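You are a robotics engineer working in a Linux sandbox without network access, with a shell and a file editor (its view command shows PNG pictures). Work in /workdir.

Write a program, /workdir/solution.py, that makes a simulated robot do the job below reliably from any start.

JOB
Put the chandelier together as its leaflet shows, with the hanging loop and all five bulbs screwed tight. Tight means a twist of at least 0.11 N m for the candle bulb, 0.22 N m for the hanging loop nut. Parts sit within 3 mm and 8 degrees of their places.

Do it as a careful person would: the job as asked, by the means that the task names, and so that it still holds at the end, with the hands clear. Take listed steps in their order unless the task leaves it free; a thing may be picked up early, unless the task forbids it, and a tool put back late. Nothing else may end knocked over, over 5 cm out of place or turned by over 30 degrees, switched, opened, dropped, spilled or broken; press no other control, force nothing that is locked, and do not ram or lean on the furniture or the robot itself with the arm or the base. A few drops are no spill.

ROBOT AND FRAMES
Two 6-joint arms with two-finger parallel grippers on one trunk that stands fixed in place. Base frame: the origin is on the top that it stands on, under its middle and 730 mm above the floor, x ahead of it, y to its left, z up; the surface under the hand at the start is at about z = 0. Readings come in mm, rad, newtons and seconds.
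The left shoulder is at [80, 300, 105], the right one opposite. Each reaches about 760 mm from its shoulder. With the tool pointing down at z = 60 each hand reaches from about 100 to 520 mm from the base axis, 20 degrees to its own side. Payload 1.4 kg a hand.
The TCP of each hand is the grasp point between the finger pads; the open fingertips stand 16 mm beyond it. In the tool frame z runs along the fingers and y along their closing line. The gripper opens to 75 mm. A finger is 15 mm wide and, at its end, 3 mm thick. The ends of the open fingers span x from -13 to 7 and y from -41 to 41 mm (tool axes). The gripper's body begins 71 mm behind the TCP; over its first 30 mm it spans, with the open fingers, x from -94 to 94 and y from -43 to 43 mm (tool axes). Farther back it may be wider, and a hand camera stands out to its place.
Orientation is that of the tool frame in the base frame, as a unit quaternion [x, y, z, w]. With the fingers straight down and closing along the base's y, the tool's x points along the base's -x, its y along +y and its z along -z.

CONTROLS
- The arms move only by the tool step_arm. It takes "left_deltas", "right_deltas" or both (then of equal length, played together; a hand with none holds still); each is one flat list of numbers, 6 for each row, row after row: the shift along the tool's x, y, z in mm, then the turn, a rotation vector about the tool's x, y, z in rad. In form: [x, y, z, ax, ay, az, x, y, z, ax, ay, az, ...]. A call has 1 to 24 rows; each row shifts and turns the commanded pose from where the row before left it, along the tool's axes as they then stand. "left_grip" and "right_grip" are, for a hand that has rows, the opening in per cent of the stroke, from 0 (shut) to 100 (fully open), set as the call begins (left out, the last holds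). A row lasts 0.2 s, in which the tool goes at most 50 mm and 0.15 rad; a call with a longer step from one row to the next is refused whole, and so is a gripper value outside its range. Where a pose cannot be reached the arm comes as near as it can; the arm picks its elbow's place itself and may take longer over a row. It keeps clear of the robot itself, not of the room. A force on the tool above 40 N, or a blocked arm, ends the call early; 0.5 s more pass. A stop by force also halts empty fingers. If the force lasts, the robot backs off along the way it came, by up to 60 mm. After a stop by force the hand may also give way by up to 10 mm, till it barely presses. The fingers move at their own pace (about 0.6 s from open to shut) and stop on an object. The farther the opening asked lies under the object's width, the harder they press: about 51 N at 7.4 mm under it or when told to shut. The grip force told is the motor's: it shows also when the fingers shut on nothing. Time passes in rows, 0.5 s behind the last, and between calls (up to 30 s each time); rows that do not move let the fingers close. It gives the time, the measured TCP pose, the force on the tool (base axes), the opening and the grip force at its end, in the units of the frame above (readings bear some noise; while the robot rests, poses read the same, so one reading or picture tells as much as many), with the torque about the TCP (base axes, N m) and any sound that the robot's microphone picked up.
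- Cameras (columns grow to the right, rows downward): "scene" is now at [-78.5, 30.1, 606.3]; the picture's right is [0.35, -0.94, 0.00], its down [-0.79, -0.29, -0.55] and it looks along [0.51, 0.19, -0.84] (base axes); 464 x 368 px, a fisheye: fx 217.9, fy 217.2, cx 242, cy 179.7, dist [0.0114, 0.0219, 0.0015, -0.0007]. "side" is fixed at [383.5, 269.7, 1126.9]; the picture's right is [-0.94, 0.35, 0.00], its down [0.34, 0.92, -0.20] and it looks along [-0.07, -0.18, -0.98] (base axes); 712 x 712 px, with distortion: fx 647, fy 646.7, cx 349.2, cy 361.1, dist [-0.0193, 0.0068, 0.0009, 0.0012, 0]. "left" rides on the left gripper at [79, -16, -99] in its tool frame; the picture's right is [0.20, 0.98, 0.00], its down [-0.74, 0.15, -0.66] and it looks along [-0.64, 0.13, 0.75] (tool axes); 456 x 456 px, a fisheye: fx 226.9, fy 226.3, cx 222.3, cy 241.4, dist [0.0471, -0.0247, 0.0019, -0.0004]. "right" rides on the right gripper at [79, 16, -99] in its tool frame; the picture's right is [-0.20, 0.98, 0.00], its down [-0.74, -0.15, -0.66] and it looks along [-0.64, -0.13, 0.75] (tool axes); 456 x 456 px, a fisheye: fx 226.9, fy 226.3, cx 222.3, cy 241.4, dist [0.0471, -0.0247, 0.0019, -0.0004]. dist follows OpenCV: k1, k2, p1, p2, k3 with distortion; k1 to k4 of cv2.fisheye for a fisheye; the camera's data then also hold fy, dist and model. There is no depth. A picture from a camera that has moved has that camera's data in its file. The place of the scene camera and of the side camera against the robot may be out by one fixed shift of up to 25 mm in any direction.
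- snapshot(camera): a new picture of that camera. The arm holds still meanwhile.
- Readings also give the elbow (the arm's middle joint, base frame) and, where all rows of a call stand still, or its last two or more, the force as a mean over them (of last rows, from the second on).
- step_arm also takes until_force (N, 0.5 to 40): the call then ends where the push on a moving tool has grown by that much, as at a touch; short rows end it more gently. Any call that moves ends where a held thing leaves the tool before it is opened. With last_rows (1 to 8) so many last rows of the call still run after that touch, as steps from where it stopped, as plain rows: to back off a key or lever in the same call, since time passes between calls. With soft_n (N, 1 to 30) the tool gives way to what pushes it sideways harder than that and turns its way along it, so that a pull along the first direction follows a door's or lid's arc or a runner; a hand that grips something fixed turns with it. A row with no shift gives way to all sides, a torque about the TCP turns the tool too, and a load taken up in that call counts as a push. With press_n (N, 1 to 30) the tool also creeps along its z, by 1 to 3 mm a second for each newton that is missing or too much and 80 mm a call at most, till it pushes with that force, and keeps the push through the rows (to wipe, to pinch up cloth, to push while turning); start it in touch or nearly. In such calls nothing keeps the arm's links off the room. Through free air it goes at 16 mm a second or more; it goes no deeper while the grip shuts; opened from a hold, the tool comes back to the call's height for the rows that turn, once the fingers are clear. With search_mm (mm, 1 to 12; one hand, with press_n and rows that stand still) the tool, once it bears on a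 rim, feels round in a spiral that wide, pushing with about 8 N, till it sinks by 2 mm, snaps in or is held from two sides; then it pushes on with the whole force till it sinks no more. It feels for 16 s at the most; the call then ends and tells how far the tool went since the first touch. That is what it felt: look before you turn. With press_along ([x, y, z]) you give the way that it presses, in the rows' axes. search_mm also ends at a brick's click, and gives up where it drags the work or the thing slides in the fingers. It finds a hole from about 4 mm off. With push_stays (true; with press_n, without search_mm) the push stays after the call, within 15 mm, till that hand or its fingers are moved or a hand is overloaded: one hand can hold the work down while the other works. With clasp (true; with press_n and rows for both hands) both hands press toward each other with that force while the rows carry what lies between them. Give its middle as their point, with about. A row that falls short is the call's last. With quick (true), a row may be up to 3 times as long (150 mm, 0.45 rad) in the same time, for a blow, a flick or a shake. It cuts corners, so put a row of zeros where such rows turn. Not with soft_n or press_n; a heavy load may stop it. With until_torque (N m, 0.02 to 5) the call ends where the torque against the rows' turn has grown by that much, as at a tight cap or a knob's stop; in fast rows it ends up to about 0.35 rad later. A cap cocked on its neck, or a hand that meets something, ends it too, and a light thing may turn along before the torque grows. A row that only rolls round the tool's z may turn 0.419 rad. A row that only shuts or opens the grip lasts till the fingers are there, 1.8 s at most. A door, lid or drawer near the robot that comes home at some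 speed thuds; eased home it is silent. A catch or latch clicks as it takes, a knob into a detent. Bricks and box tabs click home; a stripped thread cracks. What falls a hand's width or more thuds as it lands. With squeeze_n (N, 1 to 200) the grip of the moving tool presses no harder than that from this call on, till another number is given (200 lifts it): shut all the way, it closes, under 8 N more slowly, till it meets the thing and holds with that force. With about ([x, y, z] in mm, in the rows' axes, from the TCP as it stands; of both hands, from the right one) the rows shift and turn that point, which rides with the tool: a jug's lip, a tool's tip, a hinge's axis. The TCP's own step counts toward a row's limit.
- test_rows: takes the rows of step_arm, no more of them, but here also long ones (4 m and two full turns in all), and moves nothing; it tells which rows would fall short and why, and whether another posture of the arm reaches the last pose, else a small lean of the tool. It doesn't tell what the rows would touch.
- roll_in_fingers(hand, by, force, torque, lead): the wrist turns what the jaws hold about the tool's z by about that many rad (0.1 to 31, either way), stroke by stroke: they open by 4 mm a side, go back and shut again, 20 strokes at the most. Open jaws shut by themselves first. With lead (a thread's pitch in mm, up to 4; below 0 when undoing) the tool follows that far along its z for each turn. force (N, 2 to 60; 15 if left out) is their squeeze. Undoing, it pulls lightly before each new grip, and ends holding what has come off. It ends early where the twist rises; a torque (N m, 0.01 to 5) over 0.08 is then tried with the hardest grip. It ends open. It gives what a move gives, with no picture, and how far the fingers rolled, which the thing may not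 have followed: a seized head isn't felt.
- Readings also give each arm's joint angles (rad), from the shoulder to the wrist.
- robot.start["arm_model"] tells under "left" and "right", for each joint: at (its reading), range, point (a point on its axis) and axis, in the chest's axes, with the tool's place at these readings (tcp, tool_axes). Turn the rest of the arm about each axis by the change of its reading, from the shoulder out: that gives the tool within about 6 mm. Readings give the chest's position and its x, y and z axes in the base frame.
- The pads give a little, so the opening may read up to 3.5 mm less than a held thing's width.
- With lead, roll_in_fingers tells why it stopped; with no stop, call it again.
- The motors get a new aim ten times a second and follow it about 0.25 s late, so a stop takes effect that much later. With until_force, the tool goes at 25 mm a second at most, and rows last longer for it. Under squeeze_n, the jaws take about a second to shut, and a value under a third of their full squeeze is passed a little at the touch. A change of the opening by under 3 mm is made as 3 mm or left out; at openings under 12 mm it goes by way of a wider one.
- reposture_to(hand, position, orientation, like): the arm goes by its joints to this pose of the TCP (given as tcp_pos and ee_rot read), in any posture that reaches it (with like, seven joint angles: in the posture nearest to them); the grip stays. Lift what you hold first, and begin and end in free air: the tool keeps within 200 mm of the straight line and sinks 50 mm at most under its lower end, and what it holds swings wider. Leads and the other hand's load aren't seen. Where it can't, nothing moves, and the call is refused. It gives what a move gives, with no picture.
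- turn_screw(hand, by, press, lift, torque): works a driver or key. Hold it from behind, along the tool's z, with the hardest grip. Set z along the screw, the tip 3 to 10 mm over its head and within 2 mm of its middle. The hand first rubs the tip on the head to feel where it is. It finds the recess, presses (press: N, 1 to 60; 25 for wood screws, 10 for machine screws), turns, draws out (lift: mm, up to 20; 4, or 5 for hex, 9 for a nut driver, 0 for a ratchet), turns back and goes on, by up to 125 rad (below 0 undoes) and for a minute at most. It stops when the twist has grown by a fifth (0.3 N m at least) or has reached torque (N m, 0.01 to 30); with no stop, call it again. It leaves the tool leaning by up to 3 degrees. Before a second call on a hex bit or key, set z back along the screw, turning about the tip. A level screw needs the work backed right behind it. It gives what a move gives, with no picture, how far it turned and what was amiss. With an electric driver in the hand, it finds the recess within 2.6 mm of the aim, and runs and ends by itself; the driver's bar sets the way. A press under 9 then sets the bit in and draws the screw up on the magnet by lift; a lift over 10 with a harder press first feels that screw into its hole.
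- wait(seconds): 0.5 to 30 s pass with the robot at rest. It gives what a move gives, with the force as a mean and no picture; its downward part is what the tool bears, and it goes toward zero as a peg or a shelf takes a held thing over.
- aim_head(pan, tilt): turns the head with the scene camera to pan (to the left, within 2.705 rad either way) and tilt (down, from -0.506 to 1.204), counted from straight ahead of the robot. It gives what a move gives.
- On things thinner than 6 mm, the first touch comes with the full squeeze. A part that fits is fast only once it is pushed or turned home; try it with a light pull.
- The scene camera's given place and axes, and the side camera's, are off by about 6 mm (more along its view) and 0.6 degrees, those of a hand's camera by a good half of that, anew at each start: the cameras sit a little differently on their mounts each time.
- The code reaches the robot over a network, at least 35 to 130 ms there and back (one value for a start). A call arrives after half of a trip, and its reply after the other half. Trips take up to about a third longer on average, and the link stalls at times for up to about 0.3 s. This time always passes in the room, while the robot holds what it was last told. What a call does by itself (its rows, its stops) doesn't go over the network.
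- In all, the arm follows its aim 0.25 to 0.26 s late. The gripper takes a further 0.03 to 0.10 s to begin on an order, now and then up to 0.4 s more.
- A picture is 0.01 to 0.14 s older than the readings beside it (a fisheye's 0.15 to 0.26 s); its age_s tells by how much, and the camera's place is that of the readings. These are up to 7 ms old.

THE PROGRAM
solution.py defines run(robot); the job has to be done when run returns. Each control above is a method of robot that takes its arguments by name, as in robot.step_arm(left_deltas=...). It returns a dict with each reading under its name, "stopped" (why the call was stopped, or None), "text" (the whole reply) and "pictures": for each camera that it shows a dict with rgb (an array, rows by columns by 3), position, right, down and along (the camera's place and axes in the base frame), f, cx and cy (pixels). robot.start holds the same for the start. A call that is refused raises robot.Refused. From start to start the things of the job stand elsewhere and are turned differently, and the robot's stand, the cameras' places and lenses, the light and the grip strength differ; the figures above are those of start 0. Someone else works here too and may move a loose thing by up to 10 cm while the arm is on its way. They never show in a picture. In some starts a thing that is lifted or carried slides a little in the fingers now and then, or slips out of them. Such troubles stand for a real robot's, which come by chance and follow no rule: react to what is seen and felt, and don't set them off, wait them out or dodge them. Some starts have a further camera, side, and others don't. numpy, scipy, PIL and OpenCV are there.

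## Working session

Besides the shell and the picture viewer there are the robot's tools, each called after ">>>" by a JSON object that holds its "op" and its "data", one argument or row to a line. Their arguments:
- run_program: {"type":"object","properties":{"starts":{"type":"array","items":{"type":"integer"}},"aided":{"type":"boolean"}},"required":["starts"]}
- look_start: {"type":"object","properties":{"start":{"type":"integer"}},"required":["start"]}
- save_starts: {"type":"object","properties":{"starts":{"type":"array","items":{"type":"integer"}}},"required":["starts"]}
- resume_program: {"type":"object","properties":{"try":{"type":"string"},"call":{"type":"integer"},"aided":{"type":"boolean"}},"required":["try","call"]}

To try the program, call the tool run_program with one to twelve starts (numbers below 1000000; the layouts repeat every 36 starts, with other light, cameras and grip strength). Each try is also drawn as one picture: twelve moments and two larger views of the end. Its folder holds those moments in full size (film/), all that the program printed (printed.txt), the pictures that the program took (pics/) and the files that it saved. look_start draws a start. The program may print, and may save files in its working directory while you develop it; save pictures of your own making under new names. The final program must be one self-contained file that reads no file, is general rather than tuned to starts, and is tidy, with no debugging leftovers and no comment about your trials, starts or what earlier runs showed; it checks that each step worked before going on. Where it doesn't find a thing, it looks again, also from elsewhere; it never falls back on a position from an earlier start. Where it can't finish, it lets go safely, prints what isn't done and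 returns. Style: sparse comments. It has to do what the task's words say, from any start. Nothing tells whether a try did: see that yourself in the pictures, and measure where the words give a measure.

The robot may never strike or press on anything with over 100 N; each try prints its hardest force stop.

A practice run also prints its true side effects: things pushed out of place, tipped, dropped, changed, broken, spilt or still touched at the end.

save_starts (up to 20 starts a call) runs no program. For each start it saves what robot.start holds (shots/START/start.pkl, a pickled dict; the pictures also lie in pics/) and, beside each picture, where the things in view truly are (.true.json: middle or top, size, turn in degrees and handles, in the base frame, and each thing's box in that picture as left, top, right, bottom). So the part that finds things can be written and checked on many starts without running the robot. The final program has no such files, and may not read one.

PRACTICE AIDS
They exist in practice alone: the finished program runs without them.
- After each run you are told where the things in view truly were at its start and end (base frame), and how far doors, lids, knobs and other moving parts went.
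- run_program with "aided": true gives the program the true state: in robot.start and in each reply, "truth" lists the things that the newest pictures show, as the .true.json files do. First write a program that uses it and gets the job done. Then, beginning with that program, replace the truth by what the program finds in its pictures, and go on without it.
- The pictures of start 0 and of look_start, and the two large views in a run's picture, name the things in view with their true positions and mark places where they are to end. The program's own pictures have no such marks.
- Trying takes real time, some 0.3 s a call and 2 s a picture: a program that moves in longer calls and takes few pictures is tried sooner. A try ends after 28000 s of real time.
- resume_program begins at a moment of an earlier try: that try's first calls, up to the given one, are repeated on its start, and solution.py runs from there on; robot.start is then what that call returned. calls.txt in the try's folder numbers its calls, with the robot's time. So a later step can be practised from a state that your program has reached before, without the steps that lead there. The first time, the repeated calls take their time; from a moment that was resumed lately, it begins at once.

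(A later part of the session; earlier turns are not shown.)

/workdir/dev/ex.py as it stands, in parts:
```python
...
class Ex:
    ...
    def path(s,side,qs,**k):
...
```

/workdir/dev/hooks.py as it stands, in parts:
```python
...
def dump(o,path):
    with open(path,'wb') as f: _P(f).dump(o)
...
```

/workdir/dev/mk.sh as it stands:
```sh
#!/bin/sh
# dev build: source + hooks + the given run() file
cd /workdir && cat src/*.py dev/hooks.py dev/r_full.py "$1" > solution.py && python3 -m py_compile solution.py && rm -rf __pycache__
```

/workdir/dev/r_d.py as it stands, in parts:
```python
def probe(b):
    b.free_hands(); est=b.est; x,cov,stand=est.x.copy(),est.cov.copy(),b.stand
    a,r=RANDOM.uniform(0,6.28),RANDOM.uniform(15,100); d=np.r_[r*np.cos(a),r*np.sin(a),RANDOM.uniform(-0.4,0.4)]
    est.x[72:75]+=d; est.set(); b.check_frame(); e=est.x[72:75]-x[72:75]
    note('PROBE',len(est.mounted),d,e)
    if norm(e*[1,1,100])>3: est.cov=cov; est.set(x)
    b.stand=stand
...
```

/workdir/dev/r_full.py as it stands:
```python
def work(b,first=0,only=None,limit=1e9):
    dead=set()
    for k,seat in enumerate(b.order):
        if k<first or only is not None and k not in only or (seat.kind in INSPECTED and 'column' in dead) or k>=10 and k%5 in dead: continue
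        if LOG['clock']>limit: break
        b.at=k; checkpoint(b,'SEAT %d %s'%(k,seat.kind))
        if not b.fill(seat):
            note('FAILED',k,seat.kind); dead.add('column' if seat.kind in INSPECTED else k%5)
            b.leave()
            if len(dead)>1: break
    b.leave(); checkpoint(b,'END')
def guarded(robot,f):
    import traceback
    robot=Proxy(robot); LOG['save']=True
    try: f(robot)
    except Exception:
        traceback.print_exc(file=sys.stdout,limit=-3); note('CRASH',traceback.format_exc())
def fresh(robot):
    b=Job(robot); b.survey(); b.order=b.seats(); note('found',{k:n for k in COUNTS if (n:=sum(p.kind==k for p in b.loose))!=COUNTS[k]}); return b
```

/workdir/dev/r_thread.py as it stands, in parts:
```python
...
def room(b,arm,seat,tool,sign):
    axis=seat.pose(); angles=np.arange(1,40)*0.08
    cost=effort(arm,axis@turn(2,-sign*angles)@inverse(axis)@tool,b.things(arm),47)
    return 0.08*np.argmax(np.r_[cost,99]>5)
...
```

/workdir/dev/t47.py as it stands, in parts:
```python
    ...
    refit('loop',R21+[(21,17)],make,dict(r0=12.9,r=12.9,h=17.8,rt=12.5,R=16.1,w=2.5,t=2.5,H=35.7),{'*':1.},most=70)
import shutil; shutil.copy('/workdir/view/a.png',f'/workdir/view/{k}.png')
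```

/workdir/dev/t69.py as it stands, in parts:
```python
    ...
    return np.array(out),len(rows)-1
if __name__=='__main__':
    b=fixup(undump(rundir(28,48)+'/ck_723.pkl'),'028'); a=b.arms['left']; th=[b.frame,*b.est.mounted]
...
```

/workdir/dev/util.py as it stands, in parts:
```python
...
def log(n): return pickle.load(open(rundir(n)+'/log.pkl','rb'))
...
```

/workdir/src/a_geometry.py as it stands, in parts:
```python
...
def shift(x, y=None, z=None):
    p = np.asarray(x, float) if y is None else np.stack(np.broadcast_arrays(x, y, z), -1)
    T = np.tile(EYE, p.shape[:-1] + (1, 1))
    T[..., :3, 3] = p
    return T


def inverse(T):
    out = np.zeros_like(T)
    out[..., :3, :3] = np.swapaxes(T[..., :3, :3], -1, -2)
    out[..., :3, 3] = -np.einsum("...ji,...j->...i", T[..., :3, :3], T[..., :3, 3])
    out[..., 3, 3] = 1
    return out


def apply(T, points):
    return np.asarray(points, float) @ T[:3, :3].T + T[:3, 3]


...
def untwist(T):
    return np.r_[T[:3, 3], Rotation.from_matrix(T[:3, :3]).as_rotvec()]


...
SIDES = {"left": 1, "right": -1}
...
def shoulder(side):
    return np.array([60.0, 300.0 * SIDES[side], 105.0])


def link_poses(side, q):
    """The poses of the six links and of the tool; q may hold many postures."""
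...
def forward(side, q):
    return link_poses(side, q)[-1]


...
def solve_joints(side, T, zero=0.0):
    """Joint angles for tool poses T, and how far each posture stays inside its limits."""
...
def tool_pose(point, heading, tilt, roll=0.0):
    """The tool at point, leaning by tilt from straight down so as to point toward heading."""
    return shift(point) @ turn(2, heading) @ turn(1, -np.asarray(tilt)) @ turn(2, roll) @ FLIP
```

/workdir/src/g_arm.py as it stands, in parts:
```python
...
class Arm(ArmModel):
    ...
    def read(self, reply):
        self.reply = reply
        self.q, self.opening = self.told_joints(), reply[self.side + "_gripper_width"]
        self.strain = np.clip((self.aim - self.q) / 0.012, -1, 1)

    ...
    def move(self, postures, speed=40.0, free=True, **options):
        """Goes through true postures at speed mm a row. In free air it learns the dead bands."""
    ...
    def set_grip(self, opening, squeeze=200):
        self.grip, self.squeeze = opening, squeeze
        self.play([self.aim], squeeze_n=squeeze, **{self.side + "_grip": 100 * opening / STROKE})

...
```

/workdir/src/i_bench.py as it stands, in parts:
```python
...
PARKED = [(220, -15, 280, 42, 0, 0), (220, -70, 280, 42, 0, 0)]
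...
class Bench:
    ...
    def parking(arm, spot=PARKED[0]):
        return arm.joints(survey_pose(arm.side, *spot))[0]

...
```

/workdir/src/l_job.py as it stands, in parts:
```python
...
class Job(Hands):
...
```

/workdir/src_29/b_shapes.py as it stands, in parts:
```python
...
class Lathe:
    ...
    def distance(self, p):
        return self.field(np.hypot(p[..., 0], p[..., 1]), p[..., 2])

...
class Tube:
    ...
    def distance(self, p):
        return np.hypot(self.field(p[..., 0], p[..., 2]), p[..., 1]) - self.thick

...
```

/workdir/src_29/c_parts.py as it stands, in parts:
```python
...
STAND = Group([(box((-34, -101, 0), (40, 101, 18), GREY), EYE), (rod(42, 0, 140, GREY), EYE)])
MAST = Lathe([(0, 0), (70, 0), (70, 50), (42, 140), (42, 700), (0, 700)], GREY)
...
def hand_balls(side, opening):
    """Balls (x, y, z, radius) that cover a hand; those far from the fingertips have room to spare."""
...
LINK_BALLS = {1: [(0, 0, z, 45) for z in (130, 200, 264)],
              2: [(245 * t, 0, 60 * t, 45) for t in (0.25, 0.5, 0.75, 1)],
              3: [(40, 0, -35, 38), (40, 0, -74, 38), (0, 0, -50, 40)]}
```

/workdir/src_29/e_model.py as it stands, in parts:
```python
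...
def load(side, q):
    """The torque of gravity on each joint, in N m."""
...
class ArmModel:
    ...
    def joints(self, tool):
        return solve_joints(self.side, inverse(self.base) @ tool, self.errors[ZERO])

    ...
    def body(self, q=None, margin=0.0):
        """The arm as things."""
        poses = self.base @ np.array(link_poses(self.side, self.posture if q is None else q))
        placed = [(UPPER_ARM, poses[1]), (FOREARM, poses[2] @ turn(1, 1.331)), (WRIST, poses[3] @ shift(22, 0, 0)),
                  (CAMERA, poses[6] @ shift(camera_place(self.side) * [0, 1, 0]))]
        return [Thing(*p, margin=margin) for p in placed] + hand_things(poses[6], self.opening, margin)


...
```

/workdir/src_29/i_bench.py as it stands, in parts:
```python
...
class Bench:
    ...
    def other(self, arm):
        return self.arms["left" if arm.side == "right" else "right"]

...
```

View /workdir/runs/030_start57/film.png

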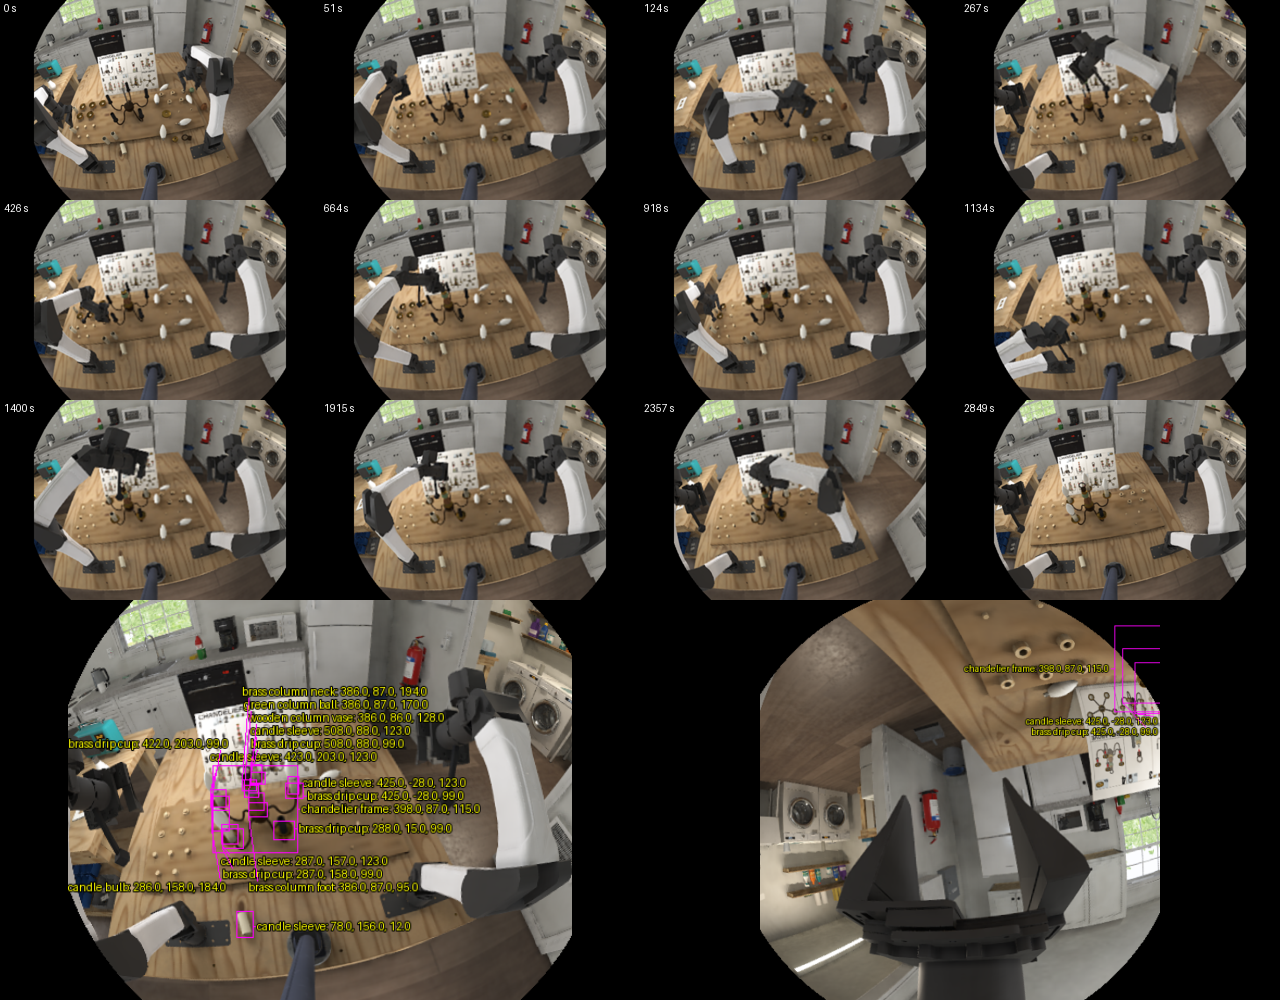

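```bash
cd /workdir && cat > dev/t75.py <<'EOF'
import re,glob,sys,numpy as np
exec(open('src/a_geometry.py').read())
np.set_printoptions(precision=2,suppress=True,linewidth=190)
def tq(b,side):
    q=np.array(eval(re.search(side+r'_joint angles: (\[.*?\])',b).group(1)))[[0,1,3,4,5,6]]-np.r_[0,0,1,1,1,0]*np.pi/2
    return q*([-1,1,1,1,1,1] if side=='left' else [1,1,1,1,-1,-1])
for d in sorted(glob.glob('runs/0[123]*')):
    try: txt=open(d+'/texts.txt').read()
    except: continue
    for b in re.split(r'\n(?=\d+ step_arm)',txt):
        m=re.search(r"(left|right) hand out of reach.*would meet the (\S+)",b)
        if m:
            s=m.group(1); q=tq(b,s); T=forward(s,q); o='left' if s=='right' else 'right'
            print(d[5:],b.split()[0],s[0],m.group(2),q,'tcp',T[:3,3].round(),'z',T[:3,2],'x',T[:3,0],forward(o,tq(b,o))[:3,3].round() if m.group(2)=='other' else '')
EOF
python3 dev/t75.py
cat > solution.py <<'EOF'
exec(open('/workdir/src/a_geometry.py').read())
def run(robot):
    s='left'; T0=shift(robot.start[s+'_tcp_pos']); T0[:3,:3]=Rotation.from_quat(robot.start[s+'_ee_rot']).as_matrix()
    for p,h in (((100,160),-0.8),((140,160),0),((60,120),-1.2)):
        P=[T0,tool_pose((300,250,200),0,0)]+[tool_pose((*p,z),h,0) for z in range(140,0,-10)]
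        rows=np.concatenate([untwist(inverse(a)@b) for a,b in zip(P,P[1:])]).tolist()
        r=robot.test_rows(left_deltas=rows); print({k:v for k,v in r.items() if k!='pictures'})
    print(robot.start['arm_model'].keys(), [k for k in robot.start])
EOF
```

```text
016_start0 101 r other [ 1.21 -0.04  0.27 -0.98 -0.76 -0.57] tcp [286.  19. 192.] z [ 0.82  0.22 -0.53] x [-0.49 -0.2  -0.85] [272. 114. 194.]
016_start0 119 r other [ 1.21 -0.04  0.29 -1.01 -0.8  -0.63] tcp [288.  19. 193.] z [ 0.84  0.2  -0.5 ] x [-0.49 -0.13 -0.86] [274. 117. 193.]
016_start1 86 r other [ 1.4   0.14  0.07 -0.75 -0.93 -0.89] tcp [239.  63. 189.] z [ 0.85  0.16 -0.51] x [-0.49 -0.14 -0.86] [213. 168. 187.]
016_start1 90 r other [ 1.4   0.14  0.07 -0.72 -0.95 -0.91] tcp [240.  58. 188.] z [ 0.85  0.14 -0.51] x [-0.49 -0.14 -0.86] [211. 175. 186.]
016_start1 105 r other [ 1.4   0.15  0.06 -0.73 -0.95 -0.94] tcp [238.  64. 189.] z [ 0.85  0.15 -0.5 ] x [-0.49 -0.1  -0.87] [211. 174. 186.]
016_start1 116 r other [ 1.41  0.16  0.05 -0.72 -0.97 -0.93] tcp [238.  64. 187.] z [ 0.86  0.14 -0.5 ] x [-0.48 -0.12 -0.87] [210. 175. 185.]
016_start1 134 r other [ 1.41  0.17  0.05 -0.72 -0.99 -0.94] tcp [239.  64. 188.] z [ 0.87  0.13 -0.48] x [-0.47 -0.12 -0.88] [210. 175. 185.]
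016_start1 151 r other [ 1.44  0.18  0.03 -0.7  -1.02 -0.98] tcp [232.  70. 189.] z [ 0.88  0.13 -0.46] x [-0.45 -0.1  -0.89] [211. 175. 185.]
024_start38 62 l robot's [-1.33  0.53 -0.02 -1.23 -0.26 -0.19] tcp [ 151. -213.   60.] z [-0.1  -0.68 -0.72] x [ 0.01  0.73 -0.69] 
024_start38 125 l robot's [-1.34  0.51 -0.02 -1.24 -0.22 -0.15] tcp [ 152. -215.   67.] z [-0.06 -0.69 -0.72] x [-0.02  0.72 -0.69] 
024_start43 202 l other [-1.39  0.85 -0.69 -0.57 -0.17 -1.15] tcp [ 170. -241.   69.] z [-0.1  -0.42 -0.9 ] x [ 0.83  0.47 -0.31] [ 274. -364.  281.]
024_start43 204 l other [-1.39  0.86 -0.69 -0.58 -0.17 -1.15] tcp [ 169. -240.   61.] z [-0.1  -0.41 -0.91] x [ 0.83  0.47 -0.3 ] [ 274. -364.  281.]
024_start44 120 l robot's [-1.42  0.68 -0.12 -1.47  0.41  0.36] tcp [ 197. -268.   52.] z [ 0.5  -0.65 -0.57] x [-0.39  0.42 -0.82] 
030_start57 849 l robot's [-0.72 -0.27  0.76 -0.28 -0.21  0.92] tcp [106. 168.  79.] z [-0.29 -0.02 -0.96] x [-0.93 -0.22  0.29] 
030_start57 902 l robot's [-0.94 -0.43  0.78 -0.33 -0.01  1.15] tcp [109. 164.  78.] z [-0.01  0.01 -1.  ] x [-0.98 -0.21  0.01] 
030_start57 957 r robot's [ 1.25  0.95 -0.77 -0.1   0.52 -1.  ] tcp [ 93. 161.  77.] z [-0.49  0.09 -0.87] x [-0.85 -0.25  0.46] 
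030_start57 1008 l robot's [-0.55 -0.38  0.81 -0.32 -0.28  0.51] tcp [118. 187.  81.] z [-0.23 -0.18 -0.95] x [-0.97  0.04  0.23] 
030_start58 61 r robot's [ 0.15 -0.34  0.84 -0.35 -0.14  0.68] tcp [ 174. -333.   62.] z [-0.12 -0.16 -0.98] x [-0.66 -0.73  0.2 ] 
030_start58 126 l other [-1.35  0.95 -0.9  -0.9  -0.28 -0.24] tcp [ 163. -325.  120.] z [-0.11 -0.77 -0.63] x [ 0.09  0.62 -0.78] [ 127. -502.  271.]
030_start58 1030 l robot's [ 0.42 -0.36  0.82 -0.31  0.14 -1.31] tcp [147. 410.  67.] z [-0.2   0.06 -0.98] x [-0.61  0.77  0.17] 
030_start59 716 l robot's [-0.94 -0.69  1.13 -1.25  0.15  0.16] tcp [217. 116.  60.] z [ 0.54 -0.48 -0.69] x [-0.53  0.44 -0.73] 
```

>>> {"op": "run_program", "data": {
  "starts": [57]
}}

```text
start 57: the program ran to its end; ended at 0 s after 3 calls; force stops 0; side effects: none; picture: runs/031_start57/film.png
truly, at the start (base frame, mm): chandelier frame middle [397.0, 90.0, 115.0], turned -90.0 degrees; brass drip cup middle [485.0, 465.0, 27.0], turned -90.0 degrees; candle sleeve middle [462.0, 524.0, 28.0], turned -67.0 degrees; brass drip cup middle [485.0, 380.0, 27.0], turned -90.0 degrees; candle sleeve middle [219.0, 185.0, 40.0], turned 178.0 degrees; brass drip cup middle [485.0, 295.0, 27.0], turned -90.0 degrees; candle sleeve middle [288.0, 487.0, 40.0], turned -73.0 degrees; brass drip cup middle [400.0, 465.0, 27.0], turned -90.0 degrees; candle sleeve middle [196.0, 234.0, 40.0], turned 78.0 degrees; brass drip cup middle [400.0, 380.0, 27.0], turned -90.0 degrees; candle sleeve middle [149.0, 146.0, 12.0], turned 103.0 degrees; brass column foot middle [325.0, -125.0, 20.0], turned -90.0 degrees; wooden column vase middle [322.0, -376.0, 25.0], turned -61.0 degrees; green column ball middle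 [489.0, -352.0, 17.0], turned -20.0 degrees; brass column neck middle [158.0, -138.0, 8.0], turned 128.0 degrees; candle bulb middle [403.0, -296.0, 29.0], turned -6.0 degrees
truly, at the end (base frame, mm): chandelier frame middle [397.0, 90.0, 115.0], turned -90.0 degrees; brass drip cup middle [485.0, 465.0, 27.0], turned -90.0 degrees; candle sleeve middle [462.0, 524.0, 28.0], turned -67.0 degrees; brass drip cup middle [485.0, 380.0, 27.0], turned -90.0 degrees; candle sleeve middle [219.0, 185.0, 40.0], turned 178.0 degrees; brass drip cup middle [485.0, 295.0, 27.0], turned -90.0 degrees; candle sleeve middle [288.0, 487.0, 40.0], turned -73.0 degrees; brass drip cup middle [400.0, 465.0, 27.0], turned -90.0 degrees; candle sleeve middle [196.0, 234.0, 40.0], turned 78.0 degrees; brass drip cup middle [400.0, 380.0, 27.0], turned -90.0 degrees; candle sleeve middle [149.0, 146.0, 12.0], turned 103.0 degrees; brass column foot middle [325.0, -125.0, 20.0], turned -90.0 degrees; wooden column vase middle [322.0, -376.0, 25.0], turned -61.0 degrees; green column ball middle [489.0, -352.0, 17.0], turned -20.0 degrees; brass column neck middle [158.0, -138.0, 8.0], turned 128.0 degrees; candle bulb middle [403.0, -296.0, 29.0], turned -6.0 degrees
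{'stopped': None, 'text': 'left hand would fall short: row 1, 2 (row 1: joint 4 at its end (1 is at the shoulder); short by 58.0 mm and 0.0 rad; another posture of the arm reaches the last pose)', 'left hand would fall short': 'row 1, 2 (row 1: joint 4 at its end (1 is at the shoulder); short by 58.0 mm and 0.0 rad; another posture of the arm reaches the last pose)'}
{'stopped': None, 'text': 'left hand would fall short: row 1, 2 (row 1: joint 4 at its end (1 is at the shoulder); short by 58.0 mm and 0.0 rad; another posture of the arm reaches the last pose)', 'left hand would fall short': 'row 1, 2 (row 1: joint 4 at its end (1 is at the shoulder); short by 58.0 mm and 0.0 rad; another posture of the arm reaches the last pose)'}
{'stopped': None, 'text': 'left hand would fall short: row 1, 2 (row 1: joint 4 at its end (1 is at the shoulder); short by 58.0 mm and 0.0 rad; another posture of the arm reaches the last pose)', 'left hand would fall short': 'row 1, 2 (row 1: joint 4 at its end (1 is at the shoulder); short by 58.0 mm and 0.0 rad; another posture of the arm reaches the last pose)'}
dict_keys(['left', 'right']) ['stopped', 'text', 'clock', 'left_tcp_pos', 'left_ee_rot', 'left_ft_force', 'left_moment', 'left_gripper_width', 'left_grasp_force', 'left_joint angles', 'left_elbow', 'right_tcp_pos', 'right_ee_rot', 'right_ft_force', 'right_moment', 'right_gripper_width', 'right_grasp_force', 'right_joint angles', 'right_elbow', 'chest position', 'chest axes', 'head pan, tilt', 'pictures', 'arm_model']
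```

```bash
cd /workdir && cat > dev/r_e.py <<'EOF'
def run(robot):
    b=Job(robot); R=np.random.default_rng(1); out=[]; t0=time.time()
    for arm in b.arms.values():
        arm.move([arm.joints(shift(0,0,25)@arm.tool)[0],b.parking(arm),b.parking(arm,PARKED[1])])
    for opening in (45,75,0):
        for arm in b.arms.values(): arm.set_grip(opening)
        n=0; t0=time.time()
        while n<(700 if opening==45 else 200) and time.time()-t0<(700 if opening==45 else 200):
            arm=b.arms[R.choice(['left','right'])]; s=arm.side; u=R.uniform()
            c=shoulder(s if u<0.6 else arm.other.side)*[1,1,0] if u<0.9 else np.zeros(3)
            for _ in range(300):
                r,a=R.uniform(80,220),R.uniform(-1.9,1.9)
                T=tool_pose(c+[r*np.cos(a),r*np.sin(a),0],R.uniform(0,6.28),R.uniform(0,1.0),R.uniform(0,6.28))
                P=shift(0,0,np.arange(128,-1,-8.0))@T; q,room=solve_joints(s,P)
                if room.min()>0.02: break
            else: continue
            qs=np.vstack([np.linspace(arm.aim,q[0],8)[:-1],q]); P=forward(s,qs)
            rows=np.concatenate([untwist(x) for x in inverse(P[:-1])@P[1:]]).tolist()
            try: text=robot.test_rows(**{s+'_deltas':rows})['text']
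            except robot.Refused as e: text='refused '+str(e)
            out.append((s,opening,qs,text,arm.other.aim)); n+=1
    pickle.dump(out,open('probe.pkl','wb')); print(len(out))
EOF
sh dev/mk.sh dev/r_e.py
```

```text
(no output)
```

>>> {"op": "run_program", "data": {
  "starts": [57]
}}

```text
start 57: the program ran to its end; ended at 71 s after 1108 calls; force stops 0; side effects: none; picture: runs/032_start57/film.png
truly, at the start (base frame, mm): chandelier frame middle [397.0, 90.0, 115.0], turned -90.0 degrees; brass drip cup middle [485.0, 465.0, 27.0], turned -90.0 degrees; candle sleeve middle [462.0, 524.0, 28.0], turned -67.0 degrees; brass drip cup middle [485.0, 380.0, 27.0], turned -90.0 degrees; candle sleeve middle [219.0, 185.0, 40.0], turned 178.0 degrees; brass drip cup middle [485.0, 295.0, 27.0], turned -90.0 degrees; candle sleeve middle [288.0, 487.0, 40.0], turned -73.0 degrees; brass drip cup middle [400.0, 465.0, 27.0], turned -90.0 degrees; candle sleeve middle [196.0, 234.0, 40.0], turned 78.0 degrees; brass drip cup middle [400.0, 380.0, 27.0], turned -90.0 degrees; candle sleeve middle [149.0, 146.0, 12.0], turned 103.0 degrees; brass column foot middle [325.0, -125.0, 20.0], turned -90.0 degrees; wooden column vase middle [322.0, -376.0, 25.0], turned -61.0 degrees; green column ball middle [489.0, -352.0, 17.0], turned -20.0 degrees; brass column neck middle [158.0, -138.0, 8.0], turned 128.0 degrees; candle bulb middle [403.0, -296.0, 29.0], turned -6.0 degrees
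truly, at the end (base frame, mm): chandelier frame middle [397.0, 90.0, 115.0], turned -90.0 degrees; brass drip cup middle [485.0, 465.0, 27.0], turned -90.0 degrees; candle sleeve middle [462.0, 524.0, 28.0], turned -67.0 degrees; brass drip cup middle [485.0, 380.0, 27.0], turned -90.0 degrees; candle sleeve middle [219.0, 185.0, 40.0], turned 178.0 degrees; brass drip cup middle [485.0, 295.0, 27.0], turned -90.0 degrees; candle sleeve middle [288.0, 487.0, 40.0], turned -73.0 degrees; brass drip cup middle [400.0, 465.0, 27.0], turned -90.0 degrees; candle sleeve middle [196.0, 234.0, 40.0], turned 78.0 degrees; brass drip cup middle [400.0, 380.0, 27.0], turned -90.0 degrees; candle sleeve middle [149.0, 146.0, 12.0], turned 103.0 degrees; brass column foot middle [325.0, -125.0, 20.0], turned -90.0 degrees; wooden column vase middle [322.0, -376.0, 25.0], turned -61.0 degrees; green column ball middle [489.0, -352.0, 17.0], turned -20.0 degrees; brass column neck middle [158.0, -138.0, 8.0], turned 128.0 degrees; candle bulb middle [403.0, -296.0, 29.0], turned -6.0 degrees
1100
```

```bash
cd /workdir && cat > dev/t76.py <<'EOF'
import re,pickle,collections
exec(open('src/a_geometry.py').read())
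np.set_printoptions(precision=2,suppress=True,linewidth=190)
D=pickle.load(open('runs/032_start57/probe.pkl','rb'))
c=collections.Counter(); S=[]
for s,op,qs,text,oq in D:
    m=re.search(r"\(row (\d+): (.*?); short by ([\d.]+) mm and ([\d.]+)",text)
    k=(m.group(2)[:32],int(m.group(1))>7) if m else text[:40]; c[k]+=1
    S.append((s,op,qs,int(m.group(1)) if m else 24,m.group(2) if m else '',float(m.group(3)) if m else 0,float(m.group(4)) if m else 0))
if __name__=='__main__':
    for k,v in c.most_common(): print(v,k)
    im=np.full((900,700,3),255,np.uint8)
    for s,op,qs,row,why,mm,rad in S:
        if why and "robot's" not in why or row<=7: continue
        p=forward(s,qs[-1])[:3,3]; y=abs(p[1])
        z=128-8*(row-7)
        cv2.putText(im,'%d'%z if why else '.',(int(p[0]*2+60),int(900-y*1.7)),0,0.33 if why else 1,(0,0,200) if why else (0,140,0),1 if why else 2)
    cv2.circle(im,(180,int(900-510)),5,(255,0,0),-1); cv2.imwrite('view/a.png',im)
EOF
python3 dev/t76.py
```

```text
544 every row is in reach
346 ("the arm would meet the robot's b", True)
136 ('the arm would meet the other arm', False)
65 ("the arm would meet the robot's b", False)
9 ('the arm would meet the other arm', True)
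```

View /workdir/view/a.png

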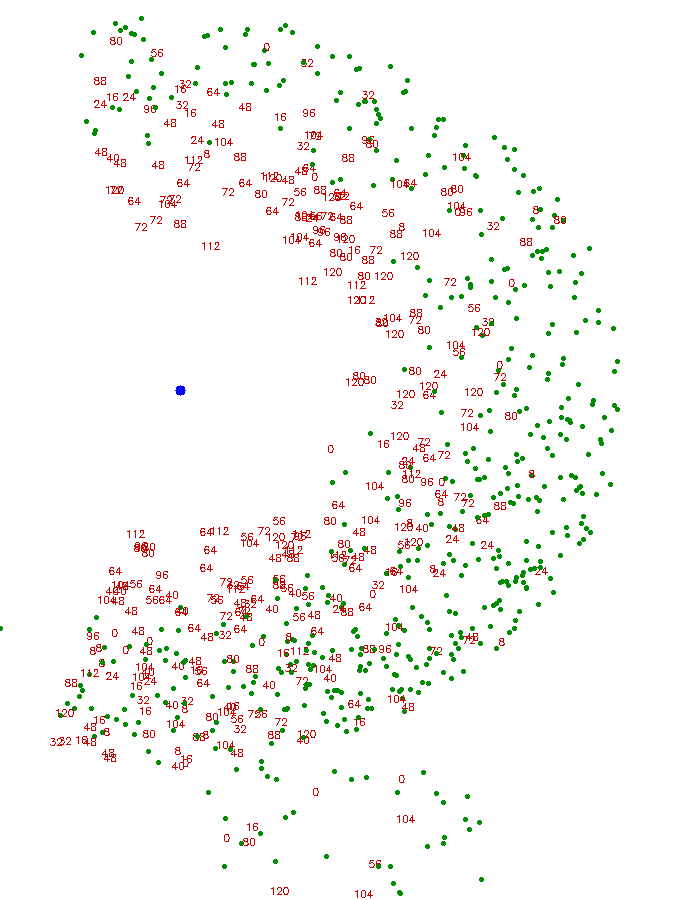

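```bash
cd /workdir && cat > dev/t77.py <<'EOF'
import sys; sys.path.insert(0,'dev')
from sol import *
import os; os.chdir('/workdir')
from t76 import S
def parts(s,op,q):
    P=np.array(link_poses(s,q)); h=hand_balls(s,op); nf=(h[:,2]>-70).sum()
    g={'tip':(P[6],h[h[:,2]>-15]),'fing':(P[6],h[(h[:,2]<=-15)&(h[:,2]>-70)]),'palm':(P[6],h[h[:,2]==-76]),'neck':(P[6],h[-8:-5]),'cam':(P[6],h[-5:]),'fore':(P[2],np.array(LINK_BALLS[2],float)),'wrist':(P[3],np.array(LINK_BALLS[3],float))}
    out={}
    for k,(T,b) in g.items():
        c=apply(T,b[:,:3])
        for side in SIDES:
            for n,(m,_,_) in zip(('plate','col'),STAND.members):
                out[k,n,'own' if side==s else 'oth']=(m.distance(c-shoulder(side)*[1,1,0])-b[:,3]).min()
        out[k,'mast','']=(MAST.distance(c)-b[:,3]).min()
    return out
import collections
if __name__=='__main__':
    B=collections.defaultdict(list); F=collections.defaultdict(list)
    for s,op,qs,row,why,mm,rad in S:
        if row<=8: continue
        o=parts(s,op,qs[row-1])
        for k,v in o.items(): F[k].append(v)
        if "robot's" in why:
            o=parts(s,op,qs[row]); k=min(o,key=o.get); B[k].append(o[k])
    for k in sorted(F):
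        if min(F[k])<60: print(k,'least free',np.sort(F[k])[:4].round(),'| blocked',len(B[k]),np.percentile(B[k],[10,50,90,100]).round() if B[k] else '')
EOF
python3 dev/t77.py
```

```text
('cam', 'col', 'oth') least free [-0.  3.  7.  9.] | blocked 0 
('cam', 'col', 'own') least free [-8. -7. -6. -6.] | blocked 117 [-1. 10. 26. 50.]
('cam', 'mast', '') least free [-45. -41. -41. -40.] | blocked 21 [-42. -36.  14.  20.]
('cam', 'plate', 'oth') least free [ 4. 11. 27. 29.] | blocked 1 [21. 21. 21. 21.]
('cam', 'plate', 'own') least free [-11.  -2.   0.   1.] | blocked 6 [21. 21. 22. 22.]
('fing', 'col', 'oth') least free [17. 26. 27. 27.] | blocked 0 
('fing', 'col', 'own') least free [ 8. 10. 11. 11.] | blocked 8 [ 6. 13. 26. 37.]
('fing', 'mast', '') least free [-30. -29. -29. -28.] | blocked 9 [-31. -24.  -8.  18.]
('fing', 'plate', 'oth') least free [ 5.  9. 14. 14.] | blocked 2 [17. 18. 18. 18.]
('fing', 'plate', 'own') least free [1. 4. 6. 6.] | blocked 18 [ 9. 16. 23. 27.]
('fore', 'col', 'own') least free [25. 32. 36. 37.] | blocked 0 
('fore', 'mast', '') least free [-76. -76. -76. -74.] | blocked 32 [-74. -40.  17.  28.]
('fore', 'plate', 'own') least free [57. 74. 81. 84.] | blocked 0 
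('neck', 'col', 'oth') least free [52. 66. 68. 71.] | blocked 0 
('neck', 'col', 'own') least free [19. 26. 27. 29.] | blocked 0 
('neck', 'mast', '') least free [-62. -58. -57. -53.] | blocked 1 [-58. -58. -58. -58.]
('neck', 'plate', 'oth') least free [18. 30. 35. 38.] | blocked 0 
('neck', 'plate', 'own') least free [-6. -5. 15. 15.] | blocked 0 
('palm', 'col', 'oth') least free [23. 25. 32. 32.] | blocked 1 [31. 31. 31. 31.]
('palm', 'col', 'own') least free [-6. -2.  2.  4.] | blocked 50 [ 1.  9. 23. 37.]
('palm', 'mast', '') least free [-45. -34. -34. -33.] | blocked 12 [-36. -26.   4.   7.]
('palm', 'plate', 'oth') least free [10. 12. 17. 21.] | blocked 0 
('palm', 'plate', 'own') least free [-3. -0.  0.  0.] | blocked 4 [21. 27. 30. 31.]
('tip', 'col', 'oth') least free [ 8. 15. 23. 25.] | blocked 2 [ 9. 12. 14. 15.]
('tip', 'col', 'own') least free [22. 25. 25. 26.] | blocked 1 [46. 46. 46. 46.]
('tip', 'mast', '') least free [-25. -11. -11. -11.] | blocked 3 [-22.  -5.   2.   4.]
('tip', 'plate', 'oth') least free [ 4.  8. 10. 12.] | blocked 7 [15. 20. 25. 25.]
('tip', 'plate', 'own') least free [ 8.  8. 11. 12.] | blocked 18 [10. 21. 31. 36.]
('wrist', 'col', 'oth') least free [42. 53. 68. 69.] | blocked 0 
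('wrist', 'col', 'own') least free [14. 30. 30. 32.] | blocked 0 
('wrist', 'mast', '') least free [-66. -57. -54. -54.] | blocked 11 [-54. -38.   4.   6.]
('wrist', 'plate', 'oth') least free [25. 42. 45. 47.] | blocked 0 
('wrist', 'plate', 'own') least free [30. 31. 31. 39.] | blocked 0 
```

```bash
cd /workdir && cat > dev/t78.py <<'EOF'
import sys; sys.path.insert(0,'dev')
from sol import *
import os; os.chdir('/workdir')
from t76 import S
from t77 import parts
import collections
from scipy.optimize import minimize
# per-pair margins with a logistic loss
X=[];Y=[];M=[]
for s,op,qs,row,why,mm,rad in S:
    if row<=8: continue
    for r in range(7,row): X.append(parts(s,op,qs[r])); Y.append(0); M.append((s,op,qs[r]))
    if "robot's" in why: X.append(parts(s,op,qs[row])); Y.append(1); M.append((s,op,qs[row]))
keys=[k for k in X[0]]; A=np.array([[x[k] for k in keys] for x in X]); Y=np.array(Y)
pickle.dump((keys,A,Y,M),open('/tmp/body.pkl','wb'))
w=np.where(Y,5,1)
def loss(m):
    d=A-m; e=np.exp(-(d-d.min(1,keepdims=True))/2); sm=d.min(1)-2*np.log(e.sum(1)); z=np.where(Y,sm,-sm)/4
    g=(w/(1+np.exp(-z))*np.where(Y,-1,1)/4)@(e/e.sum(1,keepdims=True))
    return (w*np.logaddexp(0,z)).sum(),g
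m0=np.array([-80. if k[1]=='mast' else 10 for k in keys]); r=minimize(loss,m0,jac=True,method='L-BFGS-B'); d=A-r.x
for i,k in enumerate(keys):
    n=((d.argmin(1)==i)&(Y==1))
    if n.sum(): print(k,round(r.x[i]),n.sum(),np.percentile(d[n,i],[0,25,50,75,100]).round())
print(r.fun)
EOF
python3 dev/t78.py
```

```text
('tip', 'plate', 'oth') 21 28 [-11.  -3.   5.  10.  17.]
('tip', 'plate', 'own') 18 30 [-13.  -3.   3.   7.  18.]
('tip', 'col', 'own') 33 12 [-11.  -4.   3.  16.  29.]
('fing', 'plate', 'oth') 16 4 [1. 2. 2. 3. 4.]
('fing', 'plate', 'own') 14 25 [-11.  -2.   4.   9.  26.]
('fing', 'col', 'own') 19 13 [-16. -10.  -5.   5.  12.]
('palm', 'plate', 'oth') 9 1 [13. 13. 13. 13. 13.]
('palm', 'col', 'oth') 26 3 [-1.  2.  5.  6.  7.]
('palm', 'col', 'own') 10 35 [-21.  -7.  -3.   0.  16.]
('palm', 'mast', '') -25 28 [-23.  -5.  -0.   6.  22.]
('cam', 'plate', 'oth') 21 3 [-0. -0.  0.  2.  4.]
('cam', 'plate', 'own') 16 7 [5. 5. 5. 6. 7.]
('cam', 'col', 'own') 13 110 [-27.  -9.  -3.   3.  28.]
('cam', 'mast', '') -37 15 [-8. -4. -2. -0.  7.]
('fore', 'mast', '') -71 5 [-4. -3. -1.  3.  3.]
('wrist', 'mast', '') -55 5 [-11.  -2.   0.  15.  15.]
3203.798367335958
```

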